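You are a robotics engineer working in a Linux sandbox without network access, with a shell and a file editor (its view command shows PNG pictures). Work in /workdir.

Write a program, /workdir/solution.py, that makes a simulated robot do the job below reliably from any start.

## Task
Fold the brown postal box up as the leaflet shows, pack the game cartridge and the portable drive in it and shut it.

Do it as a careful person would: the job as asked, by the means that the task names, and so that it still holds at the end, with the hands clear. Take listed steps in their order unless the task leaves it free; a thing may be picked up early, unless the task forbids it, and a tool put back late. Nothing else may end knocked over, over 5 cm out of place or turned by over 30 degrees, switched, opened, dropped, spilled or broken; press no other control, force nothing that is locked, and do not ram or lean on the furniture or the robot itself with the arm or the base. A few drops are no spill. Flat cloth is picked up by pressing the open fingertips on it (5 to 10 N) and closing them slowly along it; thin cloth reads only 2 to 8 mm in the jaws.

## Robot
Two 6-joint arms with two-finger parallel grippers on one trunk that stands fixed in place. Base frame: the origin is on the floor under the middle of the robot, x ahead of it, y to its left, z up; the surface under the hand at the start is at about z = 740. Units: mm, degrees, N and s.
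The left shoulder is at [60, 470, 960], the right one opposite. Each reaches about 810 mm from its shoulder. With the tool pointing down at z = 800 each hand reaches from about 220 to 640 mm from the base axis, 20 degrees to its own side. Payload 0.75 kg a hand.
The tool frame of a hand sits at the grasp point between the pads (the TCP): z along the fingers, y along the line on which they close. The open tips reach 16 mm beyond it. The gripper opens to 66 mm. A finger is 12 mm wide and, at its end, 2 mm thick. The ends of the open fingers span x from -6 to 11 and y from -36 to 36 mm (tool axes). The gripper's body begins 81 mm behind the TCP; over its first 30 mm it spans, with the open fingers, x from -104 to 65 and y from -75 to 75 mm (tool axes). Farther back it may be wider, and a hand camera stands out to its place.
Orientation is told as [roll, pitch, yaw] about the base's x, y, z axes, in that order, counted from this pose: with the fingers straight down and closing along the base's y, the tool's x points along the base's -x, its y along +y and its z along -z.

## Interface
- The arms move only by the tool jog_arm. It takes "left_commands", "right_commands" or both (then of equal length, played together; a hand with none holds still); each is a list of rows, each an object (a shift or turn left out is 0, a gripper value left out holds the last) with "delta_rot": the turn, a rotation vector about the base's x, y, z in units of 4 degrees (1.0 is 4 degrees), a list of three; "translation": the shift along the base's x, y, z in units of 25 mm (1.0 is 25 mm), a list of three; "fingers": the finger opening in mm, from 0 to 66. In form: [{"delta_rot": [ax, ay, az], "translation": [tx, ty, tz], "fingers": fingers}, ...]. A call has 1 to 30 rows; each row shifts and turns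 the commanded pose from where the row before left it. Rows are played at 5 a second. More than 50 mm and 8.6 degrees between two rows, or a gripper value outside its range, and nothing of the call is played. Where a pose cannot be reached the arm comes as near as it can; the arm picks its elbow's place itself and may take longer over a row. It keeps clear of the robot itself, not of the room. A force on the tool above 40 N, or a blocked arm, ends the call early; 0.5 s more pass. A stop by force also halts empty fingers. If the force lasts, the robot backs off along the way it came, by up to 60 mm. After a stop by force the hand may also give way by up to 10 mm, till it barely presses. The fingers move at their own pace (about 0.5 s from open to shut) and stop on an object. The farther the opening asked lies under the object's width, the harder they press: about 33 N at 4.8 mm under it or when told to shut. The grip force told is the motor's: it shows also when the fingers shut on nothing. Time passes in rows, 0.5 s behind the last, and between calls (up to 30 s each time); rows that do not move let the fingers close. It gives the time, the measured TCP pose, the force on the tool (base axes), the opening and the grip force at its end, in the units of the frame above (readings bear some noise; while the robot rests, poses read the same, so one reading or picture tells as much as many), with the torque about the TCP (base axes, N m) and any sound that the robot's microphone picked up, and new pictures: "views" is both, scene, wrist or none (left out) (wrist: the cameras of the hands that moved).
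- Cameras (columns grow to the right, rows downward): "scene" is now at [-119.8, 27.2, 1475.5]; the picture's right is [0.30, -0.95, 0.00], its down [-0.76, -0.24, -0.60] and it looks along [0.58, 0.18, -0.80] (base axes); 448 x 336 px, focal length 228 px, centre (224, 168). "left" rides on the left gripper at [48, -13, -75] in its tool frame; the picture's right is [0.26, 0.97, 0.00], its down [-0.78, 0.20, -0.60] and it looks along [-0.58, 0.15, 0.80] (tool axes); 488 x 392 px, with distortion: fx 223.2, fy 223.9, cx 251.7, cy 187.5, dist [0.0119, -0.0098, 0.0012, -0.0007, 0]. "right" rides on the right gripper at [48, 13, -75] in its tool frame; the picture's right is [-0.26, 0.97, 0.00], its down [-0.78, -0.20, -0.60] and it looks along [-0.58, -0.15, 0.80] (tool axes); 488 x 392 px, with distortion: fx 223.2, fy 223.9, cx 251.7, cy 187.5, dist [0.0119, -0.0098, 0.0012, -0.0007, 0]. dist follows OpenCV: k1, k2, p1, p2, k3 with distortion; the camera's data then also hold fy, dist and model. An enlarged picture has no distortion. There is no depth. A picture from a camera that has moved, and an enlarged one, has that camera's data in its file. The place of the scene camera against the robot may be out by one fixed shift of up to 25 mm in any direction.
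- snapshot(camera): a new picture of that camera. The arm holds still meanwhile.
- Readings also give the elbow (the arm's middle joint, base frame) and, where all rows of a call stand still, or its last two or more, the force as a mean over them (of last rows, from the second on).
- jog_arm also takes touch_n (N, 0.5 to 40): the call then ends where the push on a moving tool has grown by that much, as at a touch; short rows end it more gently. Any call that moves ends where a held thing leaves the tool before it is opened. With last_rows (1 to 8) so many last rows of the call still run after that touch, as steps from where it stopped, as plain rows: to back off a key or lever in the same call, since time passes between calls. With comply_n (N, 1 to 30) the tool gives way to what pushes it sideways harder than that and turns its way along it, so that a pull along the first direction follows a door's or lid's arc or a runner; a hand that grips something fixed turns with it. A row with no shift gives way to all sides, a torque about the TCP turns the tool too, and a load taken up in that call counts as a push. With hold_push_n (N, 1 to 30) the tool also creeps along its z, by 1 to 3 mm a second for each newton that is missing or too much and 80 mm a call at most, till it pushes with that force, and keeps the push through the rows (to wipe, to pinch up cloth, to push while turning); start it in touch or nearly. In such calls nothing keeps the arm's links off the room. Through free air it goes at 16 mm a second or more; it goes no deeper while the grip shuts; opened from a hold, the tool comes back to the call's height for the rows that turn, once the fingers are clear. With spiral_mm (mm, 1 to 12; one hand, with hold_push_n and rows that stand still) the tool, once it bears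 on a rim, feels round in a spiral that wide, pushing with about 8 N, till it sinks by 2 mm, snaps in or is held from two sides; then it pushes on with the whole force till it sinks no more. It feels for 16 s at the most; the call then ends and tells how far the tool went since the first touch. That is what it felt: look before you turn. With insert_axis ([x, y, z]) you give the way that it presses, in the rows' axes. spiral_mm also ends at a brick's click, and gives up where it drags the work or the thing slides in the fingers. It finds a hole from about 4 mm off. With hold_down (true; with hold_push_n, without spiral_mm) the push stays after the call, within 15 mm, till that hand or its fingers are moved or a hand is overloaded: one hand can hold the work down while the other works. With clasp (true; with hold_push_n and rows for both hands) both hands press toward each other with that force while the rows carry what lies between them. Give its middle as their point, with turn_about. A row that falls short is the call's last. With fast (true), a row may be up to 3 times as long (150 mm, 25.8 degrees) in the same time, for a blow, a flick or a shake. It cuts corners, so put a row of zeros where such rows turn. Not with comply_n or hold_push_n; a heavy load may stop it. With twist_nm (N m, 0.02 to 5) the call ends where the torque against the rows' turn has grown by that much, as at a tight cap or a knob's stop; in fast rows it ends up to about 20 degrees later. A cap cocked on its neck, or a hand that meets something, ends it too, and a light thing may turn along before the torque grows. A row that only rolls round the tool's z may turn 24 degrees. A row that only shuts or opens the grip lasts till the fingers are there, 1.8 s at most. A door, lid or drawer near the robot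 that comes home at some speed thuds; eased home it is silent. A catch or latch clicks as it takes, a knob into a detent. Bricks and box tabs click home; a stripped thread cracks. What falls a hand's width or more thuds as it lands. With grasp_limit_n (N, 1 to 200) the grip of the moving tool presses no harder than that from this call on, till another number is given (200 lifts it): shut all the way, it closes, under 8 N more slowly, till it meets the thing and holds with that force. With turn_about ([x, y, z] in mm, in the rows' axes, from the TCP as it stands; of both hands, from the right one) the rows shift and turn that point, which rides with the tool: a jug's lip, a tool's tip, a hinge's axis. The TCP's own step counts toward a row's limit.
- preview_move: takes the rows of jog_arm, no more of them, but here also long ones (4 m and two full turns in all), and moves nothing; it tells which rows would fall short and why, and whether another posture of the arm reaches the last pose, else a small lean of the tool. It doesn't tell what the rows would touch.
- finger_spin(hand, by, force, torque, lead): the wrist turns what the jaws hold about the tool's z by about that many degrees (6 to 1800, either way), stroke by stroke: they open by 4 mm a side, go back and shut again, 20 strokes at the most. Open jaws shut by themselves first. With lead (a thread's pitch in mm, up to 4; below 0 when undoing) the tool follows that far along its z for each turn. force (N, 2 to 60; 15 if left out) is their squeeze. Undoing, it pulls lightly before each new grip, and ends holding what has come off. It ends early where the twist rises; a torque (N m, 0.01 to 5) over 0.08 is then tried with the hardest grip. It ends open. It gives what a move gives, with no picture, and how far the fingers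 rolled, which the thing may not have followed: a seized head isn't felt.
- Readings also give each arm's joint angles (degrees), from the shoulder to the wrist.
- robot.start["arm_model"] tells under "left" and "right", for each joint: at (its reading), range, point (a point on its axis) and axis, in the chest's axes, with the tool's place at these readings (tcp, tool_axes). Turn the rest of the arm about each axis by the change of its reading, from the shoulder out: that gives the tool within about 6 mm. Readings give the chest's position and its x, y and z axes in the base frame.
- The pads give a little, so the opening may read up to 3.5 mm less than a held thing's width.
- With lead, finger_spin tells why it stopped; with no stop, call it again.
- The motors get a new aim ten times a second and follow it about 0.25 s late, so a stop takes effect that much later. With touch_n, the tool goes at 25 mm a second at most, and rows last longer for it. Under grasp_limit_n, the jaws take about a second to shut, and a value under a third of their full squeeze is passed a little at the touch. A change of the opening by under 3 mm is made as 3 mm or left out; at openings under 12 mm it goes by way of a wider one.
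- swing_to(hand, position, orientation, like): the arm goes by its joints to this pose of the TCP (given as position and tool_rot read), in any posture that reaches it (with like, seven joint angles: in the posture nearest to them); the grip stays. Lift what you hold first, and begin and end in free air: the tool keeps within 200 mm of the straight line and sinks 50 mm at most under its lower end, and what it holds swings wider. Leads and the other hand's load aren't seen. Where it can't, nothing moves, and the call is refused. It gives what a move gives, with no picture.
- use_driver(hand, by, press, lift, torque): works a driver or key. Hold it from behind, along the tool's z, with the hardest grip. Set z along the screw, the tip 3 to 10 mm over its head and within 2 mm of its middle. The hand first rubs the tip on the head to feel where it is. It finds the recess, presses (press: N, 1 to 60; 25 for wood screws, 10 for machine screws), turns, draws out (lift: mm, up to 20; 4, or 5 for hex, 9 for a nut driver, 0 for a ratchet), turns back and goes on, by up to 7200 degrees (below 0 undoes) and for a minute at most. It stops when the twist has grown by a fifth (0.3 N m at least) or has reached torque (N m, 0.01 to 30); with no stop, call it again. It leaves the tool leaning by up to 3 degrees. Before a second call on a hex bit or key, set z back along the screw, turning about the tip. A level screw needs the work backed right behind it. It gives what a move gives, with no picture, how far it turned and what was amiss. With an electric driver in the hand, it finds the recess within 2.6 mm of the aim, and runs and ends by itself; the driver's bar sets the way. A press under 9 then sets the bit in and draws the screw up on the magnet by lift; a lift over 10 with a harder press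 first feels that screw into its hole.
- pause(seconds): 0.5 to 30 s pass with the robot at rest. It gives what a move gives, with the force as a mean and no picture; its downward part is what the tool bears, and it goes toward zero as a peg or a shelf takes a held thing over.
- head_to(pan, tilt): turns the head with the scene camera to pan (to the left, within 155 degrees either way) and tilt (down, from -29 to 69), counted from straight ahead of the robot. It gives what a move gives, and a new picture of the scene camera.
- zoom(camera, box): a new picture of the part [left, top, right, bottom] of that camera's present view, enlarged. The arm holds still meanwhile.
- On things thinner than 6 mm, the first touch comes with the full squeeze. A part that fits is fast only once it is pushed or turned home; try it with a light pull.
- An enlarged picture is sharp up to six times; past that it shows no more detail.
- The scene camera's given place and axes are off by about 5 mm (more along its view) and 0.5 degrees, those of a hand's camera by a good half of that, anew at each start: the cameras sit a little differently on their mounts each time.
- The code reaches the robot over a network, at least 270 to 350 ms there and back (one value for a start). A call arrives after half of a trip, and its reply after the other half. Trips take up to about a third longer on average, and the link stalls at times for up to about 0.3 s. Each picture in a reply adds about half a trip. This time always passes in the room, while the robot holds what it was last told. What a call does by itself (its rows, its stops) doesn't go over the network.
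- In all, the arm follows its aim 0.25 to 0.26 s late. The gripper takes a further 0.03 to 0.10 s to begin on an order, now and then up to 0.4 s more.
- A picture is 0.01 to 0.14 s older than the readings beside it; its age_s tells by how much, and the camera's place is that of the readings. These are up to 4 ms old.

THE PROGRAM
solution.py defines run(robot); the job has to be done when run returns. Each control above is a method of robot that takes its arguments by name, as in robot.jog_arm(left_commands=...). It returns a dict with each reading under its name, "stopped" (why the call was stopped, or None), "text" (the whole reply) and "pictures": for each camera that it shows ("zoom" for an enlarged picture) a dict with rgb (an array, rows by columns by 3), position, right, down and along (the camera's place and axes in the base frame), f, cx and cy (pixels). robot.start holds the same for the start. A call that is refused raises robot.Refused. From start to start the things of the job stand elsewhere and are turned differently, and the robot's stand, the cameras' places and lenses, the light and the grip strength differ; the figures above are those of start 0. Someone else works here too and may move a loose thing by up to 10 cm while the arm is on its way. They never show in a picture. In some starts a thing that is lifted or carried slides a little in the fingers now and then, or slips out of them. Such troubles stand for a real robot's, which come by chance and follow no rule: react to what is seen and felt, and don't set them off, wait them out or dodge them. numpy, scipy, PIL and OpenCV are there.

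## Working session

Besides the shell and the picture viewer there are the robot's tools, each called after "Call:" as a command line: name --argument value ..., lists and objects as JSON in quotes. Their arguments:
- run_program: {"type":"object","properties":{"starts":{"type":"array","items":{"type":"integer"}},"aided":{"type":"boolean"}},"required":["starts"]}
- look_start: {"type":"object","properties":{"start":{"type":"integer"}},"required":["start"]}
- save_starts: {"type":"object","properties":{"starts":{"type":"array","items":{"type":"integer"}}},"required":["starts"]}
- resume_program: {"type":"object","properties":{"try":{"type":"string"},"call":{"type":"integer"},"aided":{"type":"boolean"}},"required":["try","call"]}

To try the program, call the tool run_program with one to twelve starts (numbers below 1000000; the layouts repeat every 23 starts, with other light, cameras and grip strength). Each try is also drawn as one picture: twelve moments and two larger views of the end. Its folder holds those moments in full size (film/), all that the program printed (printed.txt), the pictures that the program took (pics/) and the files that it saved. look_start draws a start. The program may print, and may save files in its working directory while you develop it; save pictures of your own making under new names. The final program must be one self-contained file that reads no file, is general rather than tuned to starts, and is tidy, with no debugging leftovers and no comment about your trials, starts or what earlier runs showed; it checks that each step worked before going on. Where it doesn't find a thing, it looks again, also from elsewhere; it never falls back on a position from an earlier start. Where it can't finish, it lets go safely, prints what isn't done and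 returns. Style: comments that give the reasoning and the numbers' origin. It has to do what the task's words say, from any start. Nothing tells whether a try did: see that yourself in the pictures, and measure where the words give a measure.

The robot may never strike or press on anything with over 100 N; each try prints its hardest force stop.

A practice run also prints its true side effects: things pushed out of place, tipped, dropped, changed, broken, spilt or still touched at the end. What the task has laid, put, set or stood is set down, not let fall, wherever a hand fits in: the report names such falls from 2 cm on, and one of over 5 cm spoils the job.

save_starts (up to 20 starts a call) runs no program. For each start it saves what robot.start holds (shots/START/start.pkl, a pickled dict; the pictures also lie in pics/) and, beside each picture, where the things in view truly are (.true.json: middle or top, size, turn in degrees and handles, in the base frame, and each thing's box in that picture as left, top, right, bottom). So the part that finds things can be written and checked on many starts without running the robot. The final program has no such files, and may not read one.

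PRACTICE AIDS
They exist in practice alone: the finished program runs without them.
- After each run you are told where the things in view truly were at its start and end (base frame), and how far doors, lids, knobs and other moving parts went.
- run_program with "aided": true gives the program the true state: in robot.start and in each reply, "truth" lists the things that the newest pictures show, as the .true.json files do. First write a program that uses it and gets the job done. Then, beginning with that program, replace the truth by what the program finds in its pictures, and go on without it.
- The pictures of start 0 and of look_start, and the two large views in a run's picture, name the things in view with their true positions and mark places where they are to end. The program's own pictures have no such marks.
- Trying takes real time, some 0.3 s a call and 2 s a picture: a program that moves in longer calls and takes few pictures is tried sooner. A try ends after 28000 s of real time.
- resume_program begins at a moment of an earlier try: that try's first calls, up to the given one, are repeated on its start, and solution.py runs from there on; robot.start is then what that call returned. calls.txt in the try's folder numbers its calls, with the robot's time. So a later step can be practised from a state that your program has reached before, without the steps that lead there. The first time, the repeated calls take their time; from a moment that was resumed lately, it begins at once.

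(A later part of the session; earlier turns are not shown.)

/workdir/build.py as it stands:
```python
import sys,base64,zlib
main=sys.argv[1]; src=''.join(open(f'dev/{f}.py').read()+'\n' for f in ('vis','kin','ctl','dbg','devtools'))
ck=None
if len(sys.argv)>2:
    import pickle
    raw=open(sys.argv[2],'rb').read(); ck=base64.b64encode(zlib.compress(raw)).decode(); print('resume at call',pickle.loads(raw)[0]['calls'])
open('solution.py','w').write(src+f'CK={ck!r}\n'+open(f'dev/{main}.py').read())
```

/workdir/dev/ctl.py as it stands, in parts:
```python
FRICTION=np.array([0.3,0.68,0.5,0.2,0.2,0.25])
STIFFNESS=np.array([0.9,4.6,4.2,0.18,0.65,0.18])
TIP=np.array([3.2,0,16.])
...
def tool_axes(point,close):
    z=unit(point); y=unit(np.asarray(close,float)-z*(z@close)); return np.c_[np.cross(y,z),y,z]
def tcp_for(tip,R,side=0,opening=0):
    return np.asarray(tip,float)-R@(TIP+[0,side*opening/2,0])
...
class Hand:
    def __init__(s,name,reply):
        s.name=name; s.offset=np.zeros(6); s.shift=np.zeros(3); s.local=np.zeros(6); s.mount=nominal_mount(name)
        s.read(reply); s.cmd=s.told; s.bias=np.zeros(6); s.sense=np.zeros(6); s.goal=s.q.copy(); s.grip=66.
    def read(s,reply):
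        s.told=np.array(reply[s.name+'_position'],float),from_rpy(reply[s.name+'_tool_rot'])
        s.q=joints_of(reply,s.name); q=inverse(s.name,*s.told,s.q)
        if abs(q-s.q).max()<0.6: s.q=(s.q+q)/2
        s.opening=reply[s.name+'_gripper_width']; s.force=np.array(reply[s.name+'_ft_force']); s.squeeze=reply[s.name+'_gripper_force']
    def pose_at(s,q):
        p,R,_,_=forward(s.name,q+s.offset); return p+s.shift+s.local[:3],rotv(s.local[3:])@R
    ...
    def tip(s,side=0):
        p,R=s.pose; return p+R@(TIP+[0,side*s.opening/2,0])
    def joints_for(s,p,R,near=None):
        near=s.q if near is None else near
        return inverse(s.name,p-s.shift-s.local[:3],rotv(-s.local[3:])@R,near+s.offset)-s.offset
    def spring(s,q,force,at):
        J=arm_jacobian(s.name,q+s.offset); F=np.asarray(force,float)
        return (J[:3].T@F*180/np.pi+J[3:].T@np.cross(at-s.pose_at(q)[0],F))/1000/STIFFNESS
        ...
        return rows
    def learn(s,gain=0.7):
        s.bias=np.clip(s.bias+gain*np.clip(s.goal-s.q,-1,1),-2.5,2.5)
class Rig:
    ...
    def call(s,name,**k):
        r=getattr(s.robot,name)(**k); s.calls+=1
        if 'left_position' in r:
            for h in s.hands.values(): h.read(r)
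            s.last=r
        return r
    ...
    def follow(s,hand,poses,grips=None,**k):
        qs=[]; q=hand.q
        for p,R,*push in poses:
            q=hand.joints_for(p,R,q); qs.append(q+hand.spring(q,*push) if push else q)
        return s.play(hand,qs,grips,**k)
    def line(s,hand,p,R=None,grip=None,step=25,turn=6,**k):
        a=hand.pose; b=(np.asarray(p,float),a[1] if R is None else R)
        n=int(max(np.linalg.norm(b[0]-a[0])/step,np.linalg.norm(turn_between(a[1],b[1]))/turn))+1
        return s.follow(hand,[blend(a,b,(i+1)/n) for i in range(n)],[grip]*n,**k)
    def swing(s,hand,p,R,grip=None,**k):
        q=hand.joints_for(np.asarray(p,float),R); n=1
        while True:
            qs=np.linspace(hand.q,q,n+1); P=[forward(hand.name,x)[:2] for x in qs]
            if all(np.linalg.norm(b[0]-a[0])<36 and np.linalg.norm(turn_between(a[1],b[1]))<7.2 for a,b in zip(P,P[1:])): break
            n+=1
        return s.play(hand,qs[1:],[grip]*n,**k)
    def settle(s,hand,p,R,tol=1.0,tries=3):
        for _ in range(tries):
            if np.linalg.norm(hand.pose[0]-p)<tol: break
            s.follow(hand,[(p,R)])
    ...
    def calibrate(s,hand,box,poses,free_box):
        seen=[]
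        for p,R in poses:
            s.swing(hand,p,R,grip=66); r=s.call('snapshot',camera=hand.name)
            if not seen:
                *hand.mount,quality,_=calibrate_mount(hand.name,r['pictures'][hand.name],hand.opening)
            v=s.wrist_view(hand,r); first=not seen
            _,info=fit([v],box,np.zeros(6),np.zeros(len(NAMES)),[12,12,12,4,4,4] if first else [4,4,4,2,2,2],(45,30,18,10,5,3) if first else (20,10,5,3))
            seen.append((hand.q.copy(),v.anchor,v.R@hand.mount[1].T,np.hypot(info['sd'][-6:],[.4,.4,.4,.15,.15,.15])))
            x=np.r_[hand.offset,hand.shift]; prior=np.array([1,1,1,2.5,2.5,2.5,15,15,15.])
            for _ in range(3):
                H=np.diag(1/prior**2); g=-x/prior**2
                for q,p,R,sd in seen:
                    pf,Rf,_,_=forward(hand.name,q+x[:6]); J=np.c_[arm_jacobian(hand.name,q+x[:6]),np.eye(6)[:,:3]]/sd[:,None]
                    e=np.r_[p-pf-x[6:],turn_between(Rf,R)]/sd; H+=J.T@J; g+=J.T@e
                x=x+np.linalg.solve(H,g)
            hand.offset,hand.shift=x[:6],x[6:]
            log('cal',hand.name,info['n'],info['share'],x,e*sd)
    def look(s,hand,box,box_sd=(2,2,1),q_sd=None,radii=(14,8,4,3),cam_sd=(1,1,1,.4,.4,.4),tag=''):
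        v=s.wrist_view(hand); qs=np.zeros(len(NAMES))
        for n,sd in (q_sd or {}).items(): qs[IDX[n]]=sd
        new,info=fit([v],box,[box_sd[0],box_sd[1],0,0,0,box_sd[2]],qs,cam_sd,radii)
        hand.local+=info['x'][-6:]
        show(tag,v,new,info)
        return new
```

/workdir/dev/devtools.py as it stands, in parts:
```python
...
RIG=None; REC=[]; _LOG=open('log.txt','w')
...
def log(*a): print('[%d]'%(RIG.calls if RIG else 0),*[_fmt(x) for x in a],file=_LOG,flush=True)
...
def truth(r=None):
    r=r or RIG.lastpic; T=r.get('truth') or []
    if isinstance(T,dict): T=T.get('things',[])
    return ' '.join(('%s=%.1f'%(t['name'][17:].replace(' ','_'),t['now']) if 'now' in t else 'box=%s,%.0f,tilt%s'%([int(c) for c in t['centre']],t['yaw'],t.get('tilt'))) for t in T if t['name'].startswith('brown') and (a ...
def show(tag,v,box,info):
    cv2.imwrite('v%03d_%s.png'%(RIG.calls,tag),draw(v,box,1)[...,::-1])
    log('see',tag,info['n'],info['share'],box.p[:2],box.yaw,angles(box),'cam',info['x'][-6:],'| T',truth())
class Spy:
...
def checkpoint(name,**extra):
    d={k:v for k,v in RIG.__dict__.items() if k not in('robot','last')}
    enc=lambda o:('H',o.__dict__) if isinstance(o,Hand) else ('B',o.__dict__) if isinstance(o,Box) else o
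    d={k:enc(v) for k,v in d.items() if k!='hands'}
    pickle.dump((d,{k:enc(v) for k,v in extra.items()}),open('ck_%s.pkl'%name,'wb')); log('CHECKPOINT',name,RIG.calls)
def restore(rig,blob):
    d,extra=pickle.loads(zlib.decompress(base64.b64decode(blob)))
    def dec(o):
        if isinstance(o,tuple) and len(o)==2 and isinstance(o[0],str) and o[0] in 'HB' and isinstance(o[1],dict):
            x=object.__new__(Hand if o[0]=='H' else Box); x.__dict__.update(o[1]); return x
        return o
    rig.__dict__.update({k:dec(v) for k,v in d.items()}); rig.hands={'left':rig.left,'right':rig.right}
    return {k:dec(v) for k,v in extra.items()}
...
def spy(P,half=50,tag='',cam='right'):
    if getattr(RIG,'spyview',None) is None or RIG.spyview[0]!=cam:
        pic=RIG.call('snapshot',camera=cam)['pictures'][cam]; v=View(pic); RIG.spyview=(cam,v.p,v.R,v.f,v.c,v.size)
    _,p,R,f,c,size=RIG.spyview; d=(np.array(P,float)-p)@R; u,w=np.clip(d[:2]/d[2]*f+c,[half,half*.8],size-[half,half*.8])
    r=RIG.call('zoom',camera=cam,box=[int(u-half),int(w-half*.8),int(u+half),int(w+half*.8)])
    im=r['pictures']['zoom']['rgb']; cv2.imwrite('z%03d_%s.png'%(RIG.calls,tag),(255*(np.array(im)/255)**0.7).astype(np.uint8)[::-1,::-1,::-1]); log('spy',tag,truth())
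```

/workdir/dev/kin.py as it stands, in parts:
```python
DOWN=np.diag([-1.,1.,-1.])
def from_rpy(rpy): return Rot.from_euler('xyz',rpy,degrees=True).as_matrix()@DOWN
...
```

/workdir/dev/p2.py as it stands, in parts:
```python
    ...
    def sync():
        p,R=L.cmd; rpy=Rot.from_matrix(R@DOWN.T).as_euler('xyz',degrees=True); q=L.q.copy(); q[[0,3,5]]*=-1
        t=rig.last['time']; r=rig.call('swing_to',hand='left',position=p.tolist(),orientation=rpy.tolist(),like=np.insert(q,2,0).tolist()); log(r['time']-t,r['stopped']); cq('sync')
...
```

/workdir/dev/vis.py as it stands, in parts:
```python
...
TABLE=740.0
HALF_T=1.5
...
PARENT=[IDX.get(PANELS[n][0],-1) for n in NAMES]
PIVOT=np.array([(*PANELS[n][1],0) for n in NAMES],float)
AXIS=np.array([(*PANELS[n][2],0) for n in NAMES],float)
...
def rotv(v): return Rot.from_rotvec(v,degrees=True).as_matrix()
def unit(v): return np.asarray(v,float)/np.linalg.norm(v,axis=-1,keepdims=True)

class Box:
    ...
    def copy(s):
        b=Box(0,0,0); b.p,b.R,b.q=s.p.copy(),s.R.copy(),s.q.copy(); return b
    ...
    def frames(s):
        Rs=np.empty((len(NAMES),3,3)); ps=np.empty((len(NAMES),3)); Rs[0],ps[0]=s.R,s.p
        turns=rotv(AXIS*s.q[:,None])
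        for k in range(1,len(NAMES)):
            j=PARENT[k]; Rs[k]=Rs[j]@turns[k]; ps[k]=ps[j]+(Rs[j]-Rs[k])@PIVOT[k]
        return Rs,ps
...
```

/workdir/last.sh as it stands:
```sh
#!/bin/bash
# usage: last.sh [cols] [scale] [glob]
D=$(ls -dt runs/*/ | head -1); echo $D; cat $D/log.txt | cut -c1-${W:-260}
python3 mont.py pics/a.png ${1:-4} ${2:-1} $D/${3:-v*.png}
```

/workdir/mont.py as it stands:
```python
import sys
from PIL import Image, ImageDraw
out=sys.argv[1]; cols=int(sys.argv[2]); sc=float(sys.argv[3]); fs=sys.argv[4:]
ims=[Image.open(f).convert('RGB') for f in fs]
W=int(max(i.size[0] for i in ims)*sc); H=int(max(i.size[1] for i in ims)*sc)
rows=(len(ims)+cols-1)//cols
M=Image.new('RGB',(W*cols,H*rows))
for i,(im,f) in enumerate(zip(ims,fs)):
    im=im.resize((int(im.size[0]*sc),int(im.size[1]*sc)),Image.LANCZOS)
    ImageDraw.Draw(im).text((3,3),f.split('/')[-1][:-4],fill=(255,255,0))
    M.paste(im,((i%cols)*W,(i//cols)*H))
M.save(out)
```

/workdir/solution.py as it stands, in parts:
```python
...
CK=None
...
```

```bash
cd /workdir && cat $(ls -dt runs/*/ | head -1)/log.txt
```

```text
[1] [0.3, 1.1, 0.0]
[2] 1.00 None
[2] sync q [-11.  -7. 108.   0.  80. -11.] c-q [ 0.01 -0.28  0.07 -0.04  0.02  0.01] F [1.  0.1 3.9]
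[3] swing q [-26.  16. 111.   0.  54. -26.] c-q [-0.34 -0.24  0.36 -0.24 -0.81 -0.3 ] F [ 2.  -0.3  2.7]
[4] swing q [-10.  15. 125. -37.  43. -71.] c-q [ 0.25 -1.48  0.17 -0.55 -0.05 -0.19] F [ 8.4 -1.5 -4.2]
[5] swing q [-25.  13. 126. -13.  19.  73.] c-q [-0.59 -1.22 -0.26  0.58 -0.1  -0.53] F [ 8.2 -4.  -4.6]
[6] swing q [-26.  17. 112.  -0.  53. -26.] c-q [-0.29 -0.34 -0.92  0.1   0.18 -0.38] F [-7.9  5.6  0.7]
[7] 1.00 None
[7] sync q [-26.  17. 112.   0.  53. -26.] c-q [-0.26 -0.37 -0.82 -0.11  0.06 -0.18] F [-7.6  5.5 -0.3]
[8] swing q [-26.  17. 112.   0.  53. -26.] c-q [-0.26 -0.38 -0.79 -0.11  0.04 -0.18] F [-7.2  4.2  1. ]
[9] swing q [-10.  15. 125. -37.  43. -71.] c-q [ 0.29 -1.54  0.14 -0.35  0.01 -0.39] F [ 7.7 -1.7 -4.5]
[10] swing q [-26.  13. 125. -13.  19.  72.] c-q [-0.26 -1.55 -0.14 -0.02 -0.45  0.21] F [ 3.5 -2.4 -4.5]
[11] swing q [-26.  17. 112.  -0.  52. -26.] c-q [-0.37 -0.33 -1.12  0.1   0.36 -0.6 ] F [-8.6  4.5  0.8]
[12] 1.00 None
[12] sync q [-26.  17. 112.   0.  53. -26.] c-q [-0.24 -0.38 -0.92 -0.03  0.08 -0.32] F [-7.1  5.3  0.4]
[14] 2.0 q [ -25.   22.  115.    2.   46. -115.] c-q [ 0.37 -1.47 -0.12  0.24  0.38  0.69] F [ 8.4 -4.7 -4.4]
[15] 0.2 q [ -25.   22.  115.    2.   46. -115.] c-q [ 0.44 -1.4  -0.19  0.17  0.45  0.4 ] F [ 8.  -5.1 -5.5]
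[16] 0.2 q [ -25.   22.  116.    3.   46. -114.] c-q [ 0.46 -1.43 -0.12 -0.13  0.29  0.3 ] F [ 7.7 -4.6 -5.5]
[17] -0.3 q [ -25.   22.  116.    2.   46. -114.] c-q [ 0.16 -1.14 -0.45 -0.18  0.21  0.03] F [ 5.1 -2.3 -4.1]
[18] -0.3 q [ -25.   22.  116.    2.   46. -115.] c-q [-0.14 -0.85 -0.71 -0.23 -0.03 -0.07] F [-2.7  1.2 -1.4]
[19] -0.3 q [ -25.   22.  115.    2.   46. -115.] c-q [-0.04 -0.52 -0.79 -0.22 -0.07  0.05] F [-5.3  2.4  1.2]
[20] -0.3 q [ -25.   22.  115.    1.   45. -115.] c-q [-0.14 -0.24 -1.04 -0.23  0.11 -0.21] F [-6.3  3.5  0. ]
[21] -0.3 q [ -25.   22.  115.    1.   45. -115.] c-q [-0.26 -0.34 -0.93  0.16  0.06 -0.31] F [-7.7  4.5  2.1]
[22] -0.3 q [ -26.   22.  114.    1.   45. -116.] c-q [-0.13 -0.45 -0.56 -0.08 -0.3  -0.25] F [-6.7  4.2  1.8]
[23] -2.0 q [ -28.   24.  112.   -1.   43. -118.] c-q [-0.16 -0.38 -0.71 -0.02 -0.13 -0.36] F [-7.3  5.3  2.4]
[24] 2.0 q [ -26.   24.  113.    0.   45. -116.] c-q [ 0.14 -1.79  0.54  0.31 -0.3   0.15] F [ 8.4 -5.1 -5.1]
[25] pause q [ -26.   24.  113.    0.   45. -116.] c-q [ 0.14 -1.73  0.37  0.19 -0.21  0.1 ] F [ 7.8 -4.7 -4.7]
[26] pause q [ -26.   24.  113.    0.   45. -116.] c-q [ 0.14 -1.65  0.28  0.19 -0.21  0.1 ] F [ 7.7 -3.8 -4.1]
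[28] 2.0 q [ -8.  10. 146. -58.  37. -45.] c-q [ 0.53 -1.31  0.13  0.8   0.59 -0.31] F [ 6.1 -2.6 -6. ]
[29] 0.2 q [ -8.  10. 146. -57.  37. -45.] c-q [ 0.52 -1.13  0.16  0.22  0.34  0.07] F [ 5.  -2.3 -5.7]
[30] 0.2 q [ -8.   9. 146. -57.  37. -45.] c-q [ 0.64 -1.12  0.32  0.07  0.36  0.24] F [ 5.8 -1.9 -6.7]
[31] -0.3 q [ -8.   9. 146. -56.  37. -45.] c-q [ 0.26 -0.82 -0.05 -0.34  0.02  0.13] F [-0.3 -0.6 -3.1]
[32] -0.3 q [ -8.   9. 146. -57.  37. -46.] c-q [-0.02 -0.53 -0.31 -0.25 -0.22  0.07] F [-2.3  0.2  1.5]
[33] -0.3 q [ -8.   9. 146. -58.  36. -46.] c-q [-0.16 -0.32 -0.56  0.18  0.19 -0.24] F [-3.2  2.4  2.8]
[34] -0.3 q [ -8.  10. 146. -58.  36. -46.] c-q [-0.31 -0.45 -0.55  0.01 -0.07 -0.56] F [-5.1  1.9  3. ]
[35] -0.3 q [ -8.  10. 145. -58.  36. -46.] c-q [-0.39 -0.53 -0.64  0.1  -0.18 -0.76] F [-6.5  2.3  2.9]
[36] -0.3 q [ -9.  10. 145. -59.  36. -46.] c-q [-0.31 -0.24 -0.78  0.59  0.21 -0.92] F [-4.3  2.   3.2]
[37] -2.0 q [-11.  12. 143. -60.  34. -48.] c-q [-0.3  -0.21 -0.87  0.14  0.1  -0.79] F [-5.3  2.6  3.3]
[38] 2.0 q [ -9.  12. 144. -59.  36. -47.] c-q [ 0.12 -1.61  0.36  0.52  0.22 -0.18] F [ 5.9 -1.9 -5.8]
[39] pause q [ -9.  12. 144. -59.  36. -47.] c-q [ 0.11 -1.55  0.28  0.39  0.17 -0.23] F [ 6.1 -3.4 -5.7]
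[40] pause q [ -9.  12. 144. -59.  36. -47.] c-q [ 0.09 -1.5   0.21  0.44  0.2  -0.25] F [ 4.6 -3.  -5.9]
```

```bash
cd /workdir && python3 - <<'E'
s=open('dev/ctl.py').read()
s=s.replace("FRICTION=np.array([0.3,0.68,0.5,0.2,0.2,0.25])","FRICTION=np.array([0.25,0.55,0.42,0.1,0.1,0.15])\nLOWER=np.array([-175,-104,2,-175,-105,-175.]); UPPER_END=np.array([175,70,178,175,126,175.]); UP=np.array([0,0,1.])")
s=s.replace("s.bias=np.zeros(6);","s.bias=np.array([0,-0.8,-0.3,0,0,0]);")
s=s.replace("def learn(s,gain=0.7)","def learn(s,gain=0.5)")
s=s.replace("""    def settle(s,""","""    def sync(s,hand):
        p,R=hand.cmd; q=hand.q.copy()
        if hand.name=='left': q[[0,3,5]]*=-1
        s.call('swing_to',hand=hand.name,position=p.tolist(),orientation=Rot.from_matrix(R@DOWN.T).as_euler('xyz',degrees=True).tolist(),like=np.insert(q,2,0).tolist())
    def settle(s,""")
s=s.replace("""    def spring(s,q""","""    def path(s,poses):
        qs=[]; q=np.array([0,20,100,0,60,0.])
        for i,(p,R,*_) in enumerate(poses):
            q=s.joints_for(p,R,q)
            if q[4]<0: q=(q*[1,1,1,1,-1,1]+[0,0,0,180,0,180]+180)%360-180
            if np.linalg.norm(s.pose_at(q)[0]-p)>0.5: q=q*np.nan
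            qs.append(q)
        return np.array(qs)
    def ease(s,poses):
        qs=s.path(poses)
        if np.isnan(qs).any() or (len(qs)>1 and abs(np.diff(qs[:,[3,5]],axis=0)).max()>150): return -99
        return min((qs-LOWER).min(),(UPPER_END-qs).min(),qs[:,4].min()-15,qs[:,2].min()-20)
    def spring(s,q""")
s=s.replace("q=hand.joints_for(np.asarray(p,float),R); n=1","q=hand.path([(np.asarray(p,float),R)])[0]; n=1")
s=s.replace("""        show(tag,v,new,info)
        return new""","""        show(tag,v,new,info); s.info=info
        return new""")
s=s.replace("            log('cal'","            hand.local[:]=0; log('cal'")
open('dev/ctl.py','w').write(s)
s=open('dev/devtools.py').read()
s=s.replace("if k not in('robot','last')","if k not in('robot','last','info')")
open('dev/devtools.py','w').write(s)
E
cat > dev/fold.py <<'E'
SPRING=21.0
WIDE=(40,25,14,8,4,3)
def sind(a): return np.sin(np.radians(a))
def cosd(a): return np.cos(np.radians(a))
class Crease:
    """Hand poses across a flat-lying crease: u runs outward over the panel, z up from the table."""
    def __init__(s,box,name,along,length,flip=1,tilt=0):
        Rs,ps=box.frames(); k=IDX[name]; j=PARENT[k]
        s.name,s.along,s.length,s.flip,s.tilt=name,along,length,flip,tilt
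        a=Rs[j]@AXIS[k]; s.a=unit(a*[1,1,0]); s.u=np.cross(UP,s.a)
        s.o=Rs[j]@(PIVOT[k]+abs(AXIS[k])*along)+ps[j]; s.o[2]=TABLE
    def at(s,box): return Crease(box,s.name,s.along,s.length,s.flip,s.tilt)
    def pose(s,u,z,lean,opening,press=None,inward=0,share=0):
        c=s.u*cosd(lean)+UP*sind(lean); R=tool_axes(rotv(c*s.tilt)@(s.u*sind(lean)-UP*cosd(lean)),c*s.flip)
        low=-4.75*np.sign(R[2,0])*min(1,abs(s.tilt)/3); foot=s.o+s.u*(u-2.8)+UP*z
        p=foot-R@(TIP+[low,-s.flip*(opening/2+2.8),0])
        return (p,R) if press is None else (p,R,-UP*press-s.u*inward,foot+c*opening*share)
    def local(s,P): return np.array([(P-s.o)@s.u,P[2]-TABLE])
    def opening_for(s,u,angle,lean):
        e=np.array([s.length*cosd(angle)+HALF_T*sind(angle),s.length*sind(angle)-HALF_T*cosd(angle)+HALF_T])-[u-2.8,2.5]
        return e@[cosd(lean),sind(lean)]-2.8-0.0875*max(0,e@[-sind(lean),cosd(lean)])
def see(rig,box,free,tag,sd=4,radii=WIDE):
    return rig.look(rig.left,box,box_sd=(sd,sd,sd/3),tag=tag,q_sd=free,radii=radii)
def raise_panel(rig,box,name,along,length,target):
    L=rig.left; g0=min(63,length+15); u0=length+3-g0; N=14; FLOOR=2.5
    options=[Crease(box,name,along,length,f,t) for f in (1,-1) for t in (0,-12,12,-22,22)]
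    score=[min(L.ease([c.pose(u0,FLOOR,a,g) for a,g in ((-3,g0),(15,g0),(30,g0),(45,g0),(35,20))]),15)-abs(c.tilt)/4 for c in options]
    c=options[int(np.argmax(score))]; log(name,'flip',c.flip,'tilt',c.tilt,'ease',max(score))
    def tips(tag):
        p,R=L.pose; log('   ',tag,'A',c.local(L.tip(-c.flip)),'B',c.local(L.tip(c.flip)),'lean %.1f'%np.degrees(np.arcsin(c.flip*R[2,1])),'F',L.force,'g',L.opening,L.squeeze)
    rig.swing(L,*c.pose(u0,90,-3,g0),grip=g0); rig.sync(L)
    rig.line(L,*c.pose(u0,25,-3,g0),step=15); box=see(rig,box,{name:5},'above'); c=c.at(box); tips('above')
    for z in (15,8): rig.line(L,*c.pose(u0,z,-3,g0),step=4); tips('down')
    rig.follow(L,[c.pose(u0,z,-2.5,g0,f,0,0.35) for z,f in ((5,0),(FLOOR,0),(FLOOR,3),(FLOOR,N/2),(FLOOR,N))],learn=False); tips('press')
    u0=c.local(L.tip(-c.flip))[0]; span=length-u0
    rig.follow(L,[c.pose(u0,FLOOR,-2.5,span,N,0,0.3)]*4,[span-4]*4,learn=False,grasp_limit_n=9); tips('close')
    leans=np.linspace(-2.5,42,13)[1:]
    rig.follow(L,[c.pose(u0,FLOOR,a,span-(a/17)**2,N,2) for a in leans],[span-18]*len(leans),learn=False); tips('lift')
    box[name]=58; box=see(rig,box,{name:10},'lift'); c=c.at(box); u0=c.local(L.tip(-c.flip))[0]; rest=box[name]-SPRING
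    gs=np.linspace(L.opening,66,5)[1:]
    rig.follow(L,[c.pose(u0,FLOOR,42,g,6) for g in gs]+[c.pose(u0,FLOOR,a,66,6) for a in np.linspace(42,0,9)[1:]],list(gs)+[66]*8,learn=False,grasp_limit_n=200); tips('back')
    box[name]=rest; box=see(rig,box,{name:10},'back'); c=c.at(box); u0=c.local(L.tip(-c.flip))[0]
    start=box[name]; end=target+SPRING-6
    angles=np.linspace(start-8,end,16); leans=np.interp(angles,[start,end],[0,33]); gs=[min(66,c.opening_for(u0,t,a)) for t,a in zip(angles,leans)]
    rig.follow(L,[c.pose(u0,FLOOR,a,g,6) for a,g in zip(leans,gs)],gs,learn=False); tips('over')
    lean,g=33,gs[-1]; box[name]=end
    for _ in range(4):
        box=see(rig,box,{name:8},'over'); miss=target+SPRING-box[name]
        if miss<1: break
        lean+=miss*0.85; rig.follow(L,[c.pose(u0,FLOOR,lean,g,6)]*2,learn=False); tips('more'); box[name]+=miss
    gs=np.linspace(g,60,6)[1:]
    rig.follow(L,[c.pose(u0,FLOOR,lean,x,4) for x in gs]+[c.pose(u0,z,lean,60) for z in (5,20,40,65,90)],list(gs)+[60]*5,learn=False)
    box[name]-=SPRING
    return see(rig,box,{name:6},'done')
E
sed -i "s/('vis','kin','ctl','dbg','devtools')/('vis','kin','ctl','fold','dbg','devtools')/" build.py
git init -q . 2>/dev/null; printf 'runs\nshots\npics\nstart0\n*.pkl\n' > .gitignore; git add -A >/dev/null; git commit -qm wip
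cat > dev/p1.py <<'E'
def run(robot):
    global RIG
    robot=Spy(robot); RIG=rig=Rig(robot); L,Rt=rig.left,rig.right
    box=Box(403,299,0)
    rig.swing(Rt,[350,-300,1050],DOWN); rig.sync(L)
    rig.calibrate(L,box,[(np.array(p,float),from_rpy(r)) for p,r in (([400,300,900],[0,0,0]),([360,330,860],[0,0,-90]),([330,300,820],[0,25,80]),([480,300,820],[20,-15,80]))],False)
    checkpoint('cal',box=box)
    box=raise_panel(rig,box,'side-',0,48.1,90); checkpoint('one',box=box)
    box=raise_panel(rig,box,'side+',0,48.1,90); checkpoint('two',box=box)
E
python3 build.py p1
```

```text
bash: git: command not found
bash: git: command not found
```

Call:
run_program --starts '[20]' --aided true

```text
start 20: the program crashed; ended at 47 s after 25 calls; force stops 1, the hardest at 40 N; side effects: none; picture: runs/021_start20/film.png
truly, at the start (base frame, mm): brown postal box middle [403.0, 299.0, 741.0], turned 0.0 degrees; game cartridge middle [425.0, 71.0, 748.0], turned 82.0 degrees; brown postal box inside top [403.0, 301.0, 743.0], turned 0.0 degrees; portable drive middle [379.0, -37.0, 748.0], turned 175.0 degrees; video lead middle [310.0, -130.0, 743.0]; brown postal box inner wall middle [402.0, 156.0, 741.0], turned to 0.0 degrees (shut 90.0, open 0.0); brown postal box back wall middle [403.0, 387.0, 741.0], turned to -0.0 degrees (shut 90.0, open 0.0); brown postal box left front ear middle [292.0, 209.0, 741.0], turned to -0.0 degrees (shut 90.0, open 0.0); brown postal box lid middle [404.0, 470.0, 741.0], turned to -0.0 degrees (shut 90.0, open 0.0); brown postal box left back ear middle [293.0, 387.0, 741.0], turned to 0.0 degrees (shut 90.0, open 0.0); brown postal box left lid wing middle [304.0, 473.0, 741.0], turned to 0.0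 degrees (shut 90.0, open 0.0); brown postal box wall top middle [402.0, 183.0, 741.0], turned to -0.0 degrees (shut 90.0, open 0.0); video plug middle [430.0, -102.0, 745.0], turned -90.0 degrees; brown postal box front wall middle [403.0, 211.0, 741.0], turned to -0.0 degrees (shut 90.0, open 0.0); brown postal box left side middle [292.0, 299.0, 741.0], turned to -0.0 degrees (shut 90.0, open 0.0); brown postal box lid flap middle [404.0, 549.0, 741.0], turned to 0.0 degrees (shut 90.0, open 0.0)
truly, at the end (base frame, mm): brown postal box middle [425.0, 291.0, 741.0], turned -4.0 degrees; game cartridge middle [425.0, 71.0, 748.0], turned 82.0 degrees; brown postal box inside top [425.0, 293.0, 743.0], turned -4.0 degrees; portable drive middle [379.0, -37.0, 748.0], turned 175.0 degrees; brown postal box left side middle [327.0, 298.0, 763.0], turned to 62.3 degrees (shut 90.0, open 0.0); brown postal box left back ear middle [334.0, 386.0, 763.0], turned to 0.1 degrees (shut 90.0, open 0.0); brown postal box back wall middle [431.0, 379.0, 741.0], turned to -0.0 degrees (shut 90.0, open 0.0); brown postal box front wall middle [419.0, 203.0, 741.0], turned to 0.1 degrees (shut 90.0, open 0.0); brown postal box wall top middle [417.0, 176.0, 742.0], turned to -0.0 degrees (shut 90.0, open 0.0); brown postal box left lid wing middle [338.0, 472.0, 742.0], turned to 0.1 degrees (shut 90.0, open 0.0); brown postal box inner wall middle [415.0, 149.0, 742.0], turned to -0.0 degrees (shut 90.0, open 0.0); brown postal box lid middle [437.0, 462.0, 742.0], turned to -0.0 degrees (shut 90.0, open 0.0); brown postal box right side middle [535.0, 283.0, 742.0], turned to 0.2 degrees (shut 90.0, open 0.0); brown postal box right front ear middle [529.0, 193.0, 742.0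], turned to 0.1 degrees (shut 90.0, open 0.0); brown postal box right lid wing middle [537.0, 458.0, 742.0], turned to 0.0 degrees (shut 90.0, open 0.0); brown postal box lid flap middle [443.0, 540.0, 742.0], turned to 0.0 degrees (shut 90.0, open 0.0)
truly, parts that move: brown postal box inner wall turns from 90 (shut) to 0 (open) degrees: 0 at the start, 0 to 0 on the way, -0 at the end; brown postal box back wall turns from 90 (shut) to 0 (open) degrees: -0 at the start, -0 to 0.2 on the way, -0 at the end; brown postal box left front ear turns from 90 (shut) to 0 (open) degrees: -0 at the start, -0 to -0 on the way, 0 at the end; brown postal box lid turns from 90 (shut) to 0 (open) degrees: -0 at the start, -0.1 to -0 on the way, -0 at the end; brown postal box left back ear turns from 90 (shut) to 0 (open) degrees: 0 at the start, 0 to 0.1 on the way, 0.1 at the end; brown postal box left lid wing turns from 90 (shut) to 0 (open) degrees: 0 at the start, 0 to 0.1 on the way, 0.1 at the end; brown postal box wall top turns from 90 (shut) to 0 (open) degrees: -0 at the start, -0 to -0 on the way, -0 at the end; brown postal box front wall turns from 90 (shut) to 0 (open) degrees: -0 at the start, -0 to 0.1 on the way, 0.1 at the end
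Traceback (most recent call last):
  File "solution.py", line 535, in run
    box=raise_panel(rig,box,'side-',0,48.1,90); checkpoint('one',box=box)
  File "solution.py", line 457, in raise_panel
    lean+=miss*0.85; rig.follow(L,[c.pose(u0,FLOOR,lean,g,6)]*2,learn=False); tips('more'); box[name]+=miss
                     ~~~~~~~~~~^^^^^^^^^^^^^^^^^^^^^^^^^^^^^^^^^^^^^^^^^^^^^
  File "solution.py", line 357, in follow
    return s.play(hand,qs,grips,**k)
           ~~~~~~^^^^^^^^^^^^^^^^^^^
  File "solution.py", line 350, in play
    hand.cmd=hand.told; hand.sense[:]=0; raise Halted(trouble)
                                         ^^^^^^^^^^^^^^^^^^^^^
<run_path>.Halted: stopped in row 2 (left hand): the force on the tool passed its limit at 40 N (the readings are from after the stop); the commanded pose is now the measured one
```

```bash
cd /workdir && ./last.sh 5 0.65
```

```text
runs/021_start20/
[4] cal left 246 0.99 [-0.   0.4  0.2  0.9  1.9  0.6  7.5 -0.6  1. ] [ 0. -0.  0.  0.  0. -0.]
[6] cal left 321 0.96 [ 0.2  0.8  0.3  1.1  1.6  0.8  6.8 -2.   4.3] [ 0.1 -0.1  0.2  0.3  0.1 -0.1]
[8] cal left 235 0.99 [-0.1  0.7 -0.4  0.8  2.4  0.7  6.9  0.8  1.2] [ 0.6  0.1  0.6 -0.2  0.2  0. ]
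[10] cal left 279 0.97 [-0.1 -0.2  0.4  0.8  2.5  0.6 10.9 -0.5 -0.6] [ 0.1  0.3  1.  -0.   0.   0.3]
[10] CHECKPOINT cal 10
[10] side- flip 1 tilt -12 ease 12.00
[14] see above 201 0.97 [402.6 299.7] 0.12 side-=-1 cam [ 0.  -0.   0.4  0.1  0.  -0. ] | T box=[403, 299, 741],0,tilt0
[14]     above A [-12.1  28.4] B [50.8 24.7] lean -3.4 F [ 2.1 -1.1  3.1] g 63.10 0.00
[15]     down A [-10.3  15.1] B [52.7 12.1] lean -2.7 F [-2.6  1.3  2.7] g 63.10 0.10
[16]     down A [-11.5   8.4] B [51.6  5.2] lean -2.9 F [-4.   2.9  3.7] g 63.10 0.10
[17]     press A [-12.6   3.8] B [49.8  1.1] lean -2.5 F [ 2.7  0.  20.2] g 62.50 0.00
[18]     close A [-9.7  3.4] B [49.9  1. ] lean -2.3 F [-1.3  1.4 22.1] g 59.70 6.30
[19]     lift A [-15.    4.3] B [26.  39.3] lean 40.5 F [-16.1   2.1  27.4] g 53.80 7.90
[20] see lift 167 0.98 [405.2 300. ] -1.49 side-=53 cam [-0.2 -0.  -0.1 -0.1  0.2  0.1] | T box=[404, 296, 741],-3,tilt0 left_side=54.1
[21]     back A [-12.1   4. ] B [53.4  4.3] lean 0.3 F [ 5.4 -4.5 -0.2] g 65.50 0.10
[22] see back 182 0.99 [405.2 298.5] -2.03 side-=24 cam [-0.   0.1  0.4  0.1 -0.1  0.1] | T box=[406, 296, 741],-3,tilt0 left_side=24.0
[23]     over A [-13.7   6.2] B [19.4 28.2] lean 33.6 F [-17.3   5.5  28.5] g 39.70 20.50
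[24] see over 123 0.41 [402.3 297.9] -3.00 side-=95 cam [ 0.2  0.  -0.1  0.3  0.   0.1] | T box=[419, 291, 741],-4,tilt0 left_side=56.6
```

```bash
cd /workdir && cat >> dev/fold.py <<'E'
def pinch_pose(c,angle,radius,offset=0):
    d=c.u*cosd(angle)+UP*sind(angle); n=np.cross(c.a,d); R=tool_axes(rotv(n*c.tilt)@-d,n*c.flip)
    return tcp_for(c.o+UP*HALF_T+d*radius+n*offset,R),R
E
cat > dev/p1.py <<'E'
def run(robot):
    global RIG
    robot=Spy(robot); RIG=rig=Rig(robot)
    restore(rig,CK); L=rig.left; L.read(robot.start); L.cmd=L.told; rig.calls=25
    box=Box(425,291,-4); box['side-']=62; p,R=L.pose
    rig.line(L,p+[0,0,3],R,grip=60); rig.line(L,p+[20,0,70],R,grip=60); box=see(rig,box,{'side-':10},'up',10)
    options=[Crease(box,'side-',20,48.1,f,t) for f in (1,-1) for t in (0,-12,12,-22,22)]
    score=[min(L.ease([pinch_pose(c,a,15) for a in (60,80,100,118)]),15)-abs(c.tilt)/4 for c in options]
    c=options[int(np.argmax(score))]; log('flip',c.flip,'tilt',c.tilt,'ease',max(score))
    a=box['side-']
    rig.swing(L,*pinch_pose(c,a,90),grip=30); rig.line(L,*pinch_pose(c,a,60),step=10); box=see(rig,box,{'side-':5},'before'); c=c.at(box)
    rig.line(L,*pinch_pose(c,a,15),step=8); rig.follow(L,[pinch_pose(c,a,15)]*4,[0]*4); log('grip',L.opening,L.squeeze)
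    for b in (90,115,90):
        rig.follow(L,[pinch_pose(c,t,15) for t in np.linspace(a,b,7)[1:]],learn=False); a=b; box['side-']=b; box=see(rig,box,{'side-':8},'turn'); log(L.force,L.opening,L.squeeze)
    checkpoint('held',box=box)
    p,R=L.pose
    for h in (10,25,50,90):
        rig.line(L,p+[0,0,h],R,step=8); r=rig.call('snapshot',camera='scene'); log(h,truth())
    spy([430,300,790],70,cam='scene')
    rig.line(L,p,R,step=8); rig.follow(L,[(p,R)]*3,[30]*3); rig.line(L,p+[0,0,70],R); box=see(rig,box,{'side-':8},'end',15)
    checkpoint('end',box=box)
E
python3 build.py p1 runs/021_start20/ck_cal.pkl
```

```text
resume at call 10
```

Call:
resume_program --try "runs/021_start20" --call 25 --aided true

```text
start 20: the program ran to its end; ended at 85 s after 28 calls; force stops 1, the hardest at 40 N; side effects: none; picture: runs/022_start20/film.png
truly, at the start (base frame, mm): brown postal box middle [403.0, 299.0, 741.0], turned 0.0 degrees; game cartridge middle [425.0, 71.0, 748.0], turned 82.0 degrees; brown postal box inside top [403.0, 301.0, 743.0], turned 0.0 degrees; portable drive middle [379.0, -37.0, 748.0], turned 175.0 degrees; video lead middle [310.0, -130.0, 743.0]; brown postal box inner wall middle [402.0, 156.0, 741.0], turned to 0.0 degrees (shut 90.0, open 0.0); brown postal box back wall middle [403.0, 387.0, 741.0], turned to -0.0 degrees (shut 90.0, open 0.0); brown postal box left front ear middle [292.0, 209.0, 741.0], turned to -0.0 degrees (shut 90.0, open 0.0); brown postal box lid middle [404.0, 470.0, 741.0], turned to -0.0 degrees (shut 90.0, open 0.0); brown postal box left back ear middle [293.0, 387.0, 741.0], turned to 0.0 degrees (shut 90.0, open 0.0); brown postal box left lid wing middle [304.0,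 473.0, 741.0], turned to 0.0 degrees (shut 90.0, open 0.0); brown postal box wall top middle [402.0, 183.0, 741.0], turned to -0.0 degrees (shut 90.0, open 0.0); video plug middle [430.0, -102.0, 745.0], turned -90.0 degrees; brown postal box front wall middle [403.0, 211.0, 741.0], turned to -0.0 degrees (shut 90.0, open 0.0); brown postal box left side middle [292.0, 299.0, 741.0], turned to -0.0 degrees (shut 90.0, open 0.0); brown postal box lid flap middle [404.0, 549.0, 741.0], turned to 0.0 degrees (shut 90.0, open 0.0)
truly, at the end (base frame, mm): brown postal box middle [433.0, 294.0, 742.0], turned -3.0 degrees; game cartridge middle [425.0, 71.0, 748.0], turned 82.0 degrees; brown postal box inside top [433.0, 296.0, 743.0], turned -3.0 degrees; portable drive middle [379.0, -37.0, 748.0], turned 175.0 degrees; brown postal box left side middle [334.0, 299.0, 762.0], turned to 58.5 degrees (shut 90.0, open 0.0); brown postal box left back ear middle [339.0, 387.0, 762.0], turned to 0.0 degrees (shut 90.0, open 0.0); brown postal box left front ear middle [330.0, 209.0, 762.0], turned to 0.0 degrees (shut 90.0, open 0.0); brown postal box back wall middle [438.0, 382.0, 742.0], turned to -0.1 degrees (shut 90.0, open 0.0); brown postal box front wall middle [429.0, 206.0, 742.0], turned to 0.5 degrees (shut 90.0, open 0.0); brown postal box wall top middle [427.0, 179.0, 742.0], turned to 0.1 degrees (shut 90.0, open 0.0); brown postal box left lid wing middle [342.0, 473.0, 742.0], turned to 0.1 degrees (shut 90.0, open 0.0); brown postal box inner wall middle [426.0, 152.0, 742.0], turned to 0.0 degrees (shut 90.0, open 0.0); brown postal box lid middle [442.0, 465.0, 742.0], turned to 0.0 degrees (shut 90.0, open 0.0); brown postal box right side middle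 [544.0, 289.0, 742.0], turned to 0.9 degrees (shut 90.0, open 0.0); brown postal box right back ear middle [548.0, 376.0, 742.0], turned to 0.5 degrees (shut 90.0, open 0.0); brown postal box right front ear middle [539.0, 199.0, 742.0], turned to 1.1 degrees (shut 90.0, open 0.0)
truly, parts that move: brown postal box inner wall turns from 90 (shut) to 0 (open) degrees: 0 at the start, 0 to 0 on the way, 0 at the end; brown postal box back wall turns from 90 (shut) to 0 (open) degrees: -0 at the start, -1.2 to 0.5 on the way, -0.1 at the end; brown postal box left front ear turns from 90 (shut) to 0 (open) degrees: -0 at the start, -0 to -0 on the way, 0 at the end; brown postal box lid turns from 90 (shut) to 0 (open) degrees: -0 at the start, -0.1 to 0.1 on the way, 0 at the end; brown postal box left back ear turns from 90 (shut) to 0 (open) degrees: 0 at the start, 0 to 0.1 on the way, 0 at the end; brown postal box left lid wing turns from 90 (shut) to 0 (open) degrees: 0 at the start, 0 to 0.1 on the way, 0.1 at the end; brown postal box wall top turns from 90 (shut) to 0 (open) degrees: -0 at the start, -0 to 0.1 on the way, 0.1 at the end; brown postal box front wall turns from 90 (shut) to 0 (open) degrees: -0 at the start, -0 to 1.5 on the way, 0.5 at the end
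```

```bash
cd /workdir && ./last.sh 4 0.8 '[vz]*.png'
```

```text
runs/022_start20/
[28] see up 120 0.84 [427.5 292. ] -3.75 side-=56 cam [-0.  -0.  -0.1 -0.1  0.1 -0. ] | T box=[428, 291, 741],-4,tilt0 left_side=36.2
[28] flip 1 tilt 12 ease 10.17
[31] see before 171 0.97 [424.8 291.4] -3.31 side-=56 cam [ 0.2  0.   0.2  0.6 -0.2 -0. ] | T box=[428, 291, 741],-4,tilt0 left_side=36.2
[33] grip 2.30 21.20
[35] see turn 32 0.16 [425.5 291. ] -3.43 side-=92 cam [-0.  0. -0. -0. -0.  0.] | T box=[428, 291, 741],-5,tilt0 left_side=86.9
[35] [-1.9  1.  13.7] 2.30 20.90
[37] see turn 13 0.67 [425.5 289.8] -3.60 side-=115 cam [-0.   0.1  0.   0.   0.   0. ] | T box=[426, 293, 741],-4,tilt0 left_side=113.3
[37] [-0.5 -1.2 14.5] 2.10 21.00
[39] see turn 12 0.64 [425.4 289.2] -3.59 side-=89 cam [ 0.  0.  0. -0.  0.  0.] | T box=[425, 295, 741],-3,tilt0 left_side=89.7
[39] [ 5.4 -3.9  8.7] 2.10 20.50
[39] CHECKPOINT held 39
[41] 10 box=[418, 303, 745],-3,tilt2 left_side=90.1 back_wall=-0.8 front_wall=1.5 right_front_ear=1.7
[43] 25 box=[422, 299, 755],-4,tilt6 left_side=84.9 back_wall=-1.0 front_wall=0.9 right_side=0.7 right_front_ear=1.3
[45] 50 box=[422, 297, 771],-4,tilt13 left_side=77.3 back_wall=-1.1 front_wall=0.9 right_side=0.8 right_front_ear=1.2
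[47] 90 box=[417, 297, 796],-4,tilt24 left_side=66.2 back_wall=-1.2 front_wall=0.9 right_side=0.8 right_front_ear=1.2
[49] spy  box=[417, 296, 796],-4,tilt24 left_side=66.2 back_wall=-1.2 front_wall=0.9 right_side=0.8 right_front_ear=1.2
[53] see end 112 0.70 [434.2 295.4] -2.59 side-=89 cam [-0.  -0.  -0.3  0.2  0.1 -0. ] | T box=[433, 294, 742],-3,tilt0 left_side=58.5 right_side=0.9 right_front_ear=1.1
[53] CHECKPOINT end 53
```

View /workdir/pics/a.png

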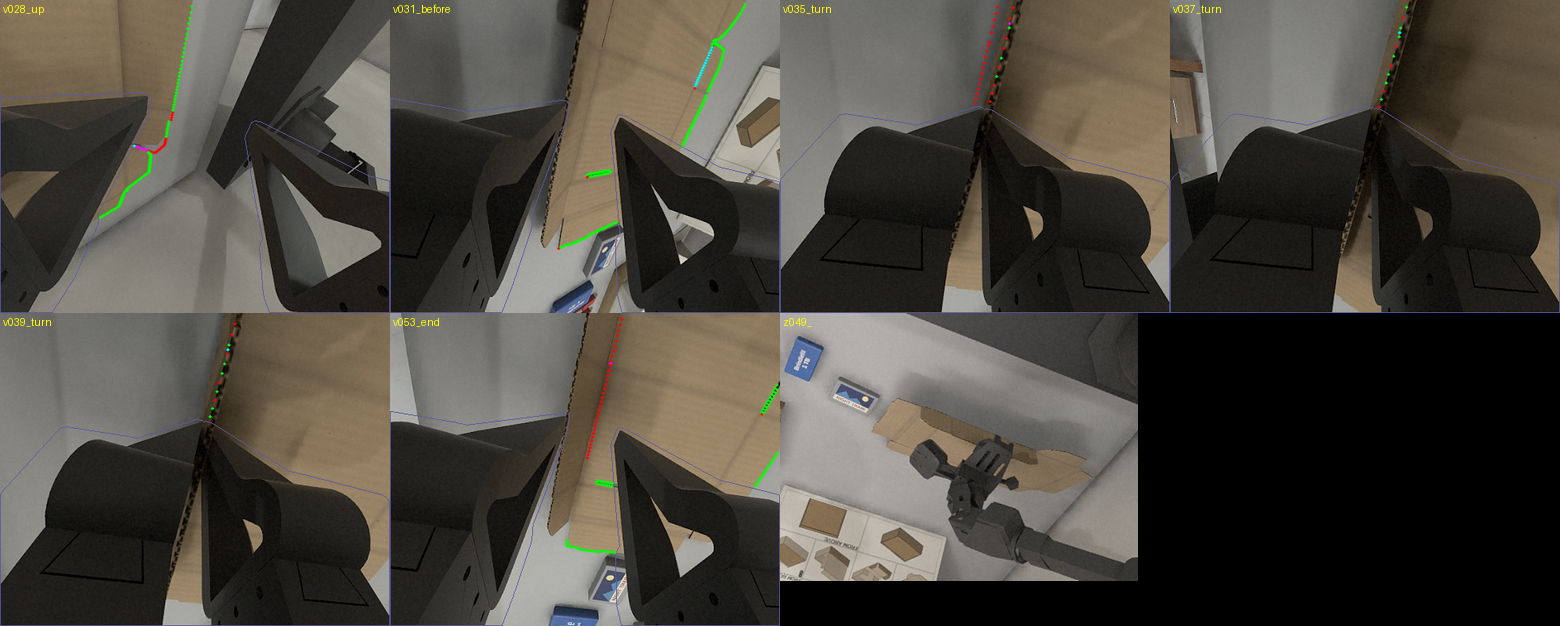

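```bash
cd /workdir && cat >> dev/devtools.py <<'E'
TN={'left side':'side-','right side':'side+','left front ear':'front ear-','right front ear':'front ear+','left back ear':'back ear-','right back ear':'back ear+','front wall':'front','wall top':'top','inner wall':'inner','back wall':'back','lid':'lid','left lid wing':'wing-','right lid wing':'wing+','lid flap':'flap'}
def true_box(box,cam='left'):
    if cam: RIG.call('snapshot',camera=cam)
    T=RIG.lastpic['truth']; T=T.get('things',[]) if isinstance(T,dict) else T; box=box.copy()
    for t in T:
        if t['name']=='brown postal box': box.p[:2]=t['centre'][:2]; box.R=rotv([0,0,t['yaw']])
        elif t['name'][17:] in TN and 'now' in t: box[TN[t['name'][17:]]]=t['now']
    return box
E
cat > dev/p1.py <<'E'
def run(robot):
    global RIG
    robot=Spy(robot); RIG=rig=Rig(robot)
    box=restore(rig,CK)['box']; L=rig.left; n='side-'
    for goal,hold in ((100,0),(100,10),(120,0),(120,0),(135,0),(135,10),(60,0),(40,0),(100,0)):
        box=true_box(box); c=Crease(box,n,20,48.1,1,12); a=float(np.clip(box[n],55,120))
        rig.swing(L,*pinch_pose(c,a,70),grip=30); rig.line(L,*pinch_pose(c,a,17),step=12); rig.follow(L,[pinch_pose(c,a,17)]*3,[0]*3)
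        rig.follow(L,[pinch_pose(c,t,16) for t in np.linspace(a,goal,int(abs(goal-a)/5)+2)[1:]],learn=False,views='wrist'); held=truth(); t0=rig.last['time']
        if hold: rig.call('pause',seconds=hold)
        back=max(goal-25,55)
        rig.follow(L,[pinch_pose(c,t,r) for t,r in ((goal,17),(goal,18),(goal-8,20),(goal-16,25),(back,35),(back,50),(back,70))] if goal>70 else [pinch_pose(c,t,r) for t,r in ((goal,17),(goal,18),(goal+8,20),(goal+12,25),(goal+15,35),(goal+15,50),(goal+15,70))],[35]*7,learn=False,views='wrist'); r1=truth()
        rig.call('pause',seconds=5); rig.call('snapshot',camera='left'); log(goal,hold,'held',held,'\n     rest',r1,'\n     later',truth())
E
python3 build.py p1 runs/022_start20/ck_end.pkl
```

```text
resume at call 53
```

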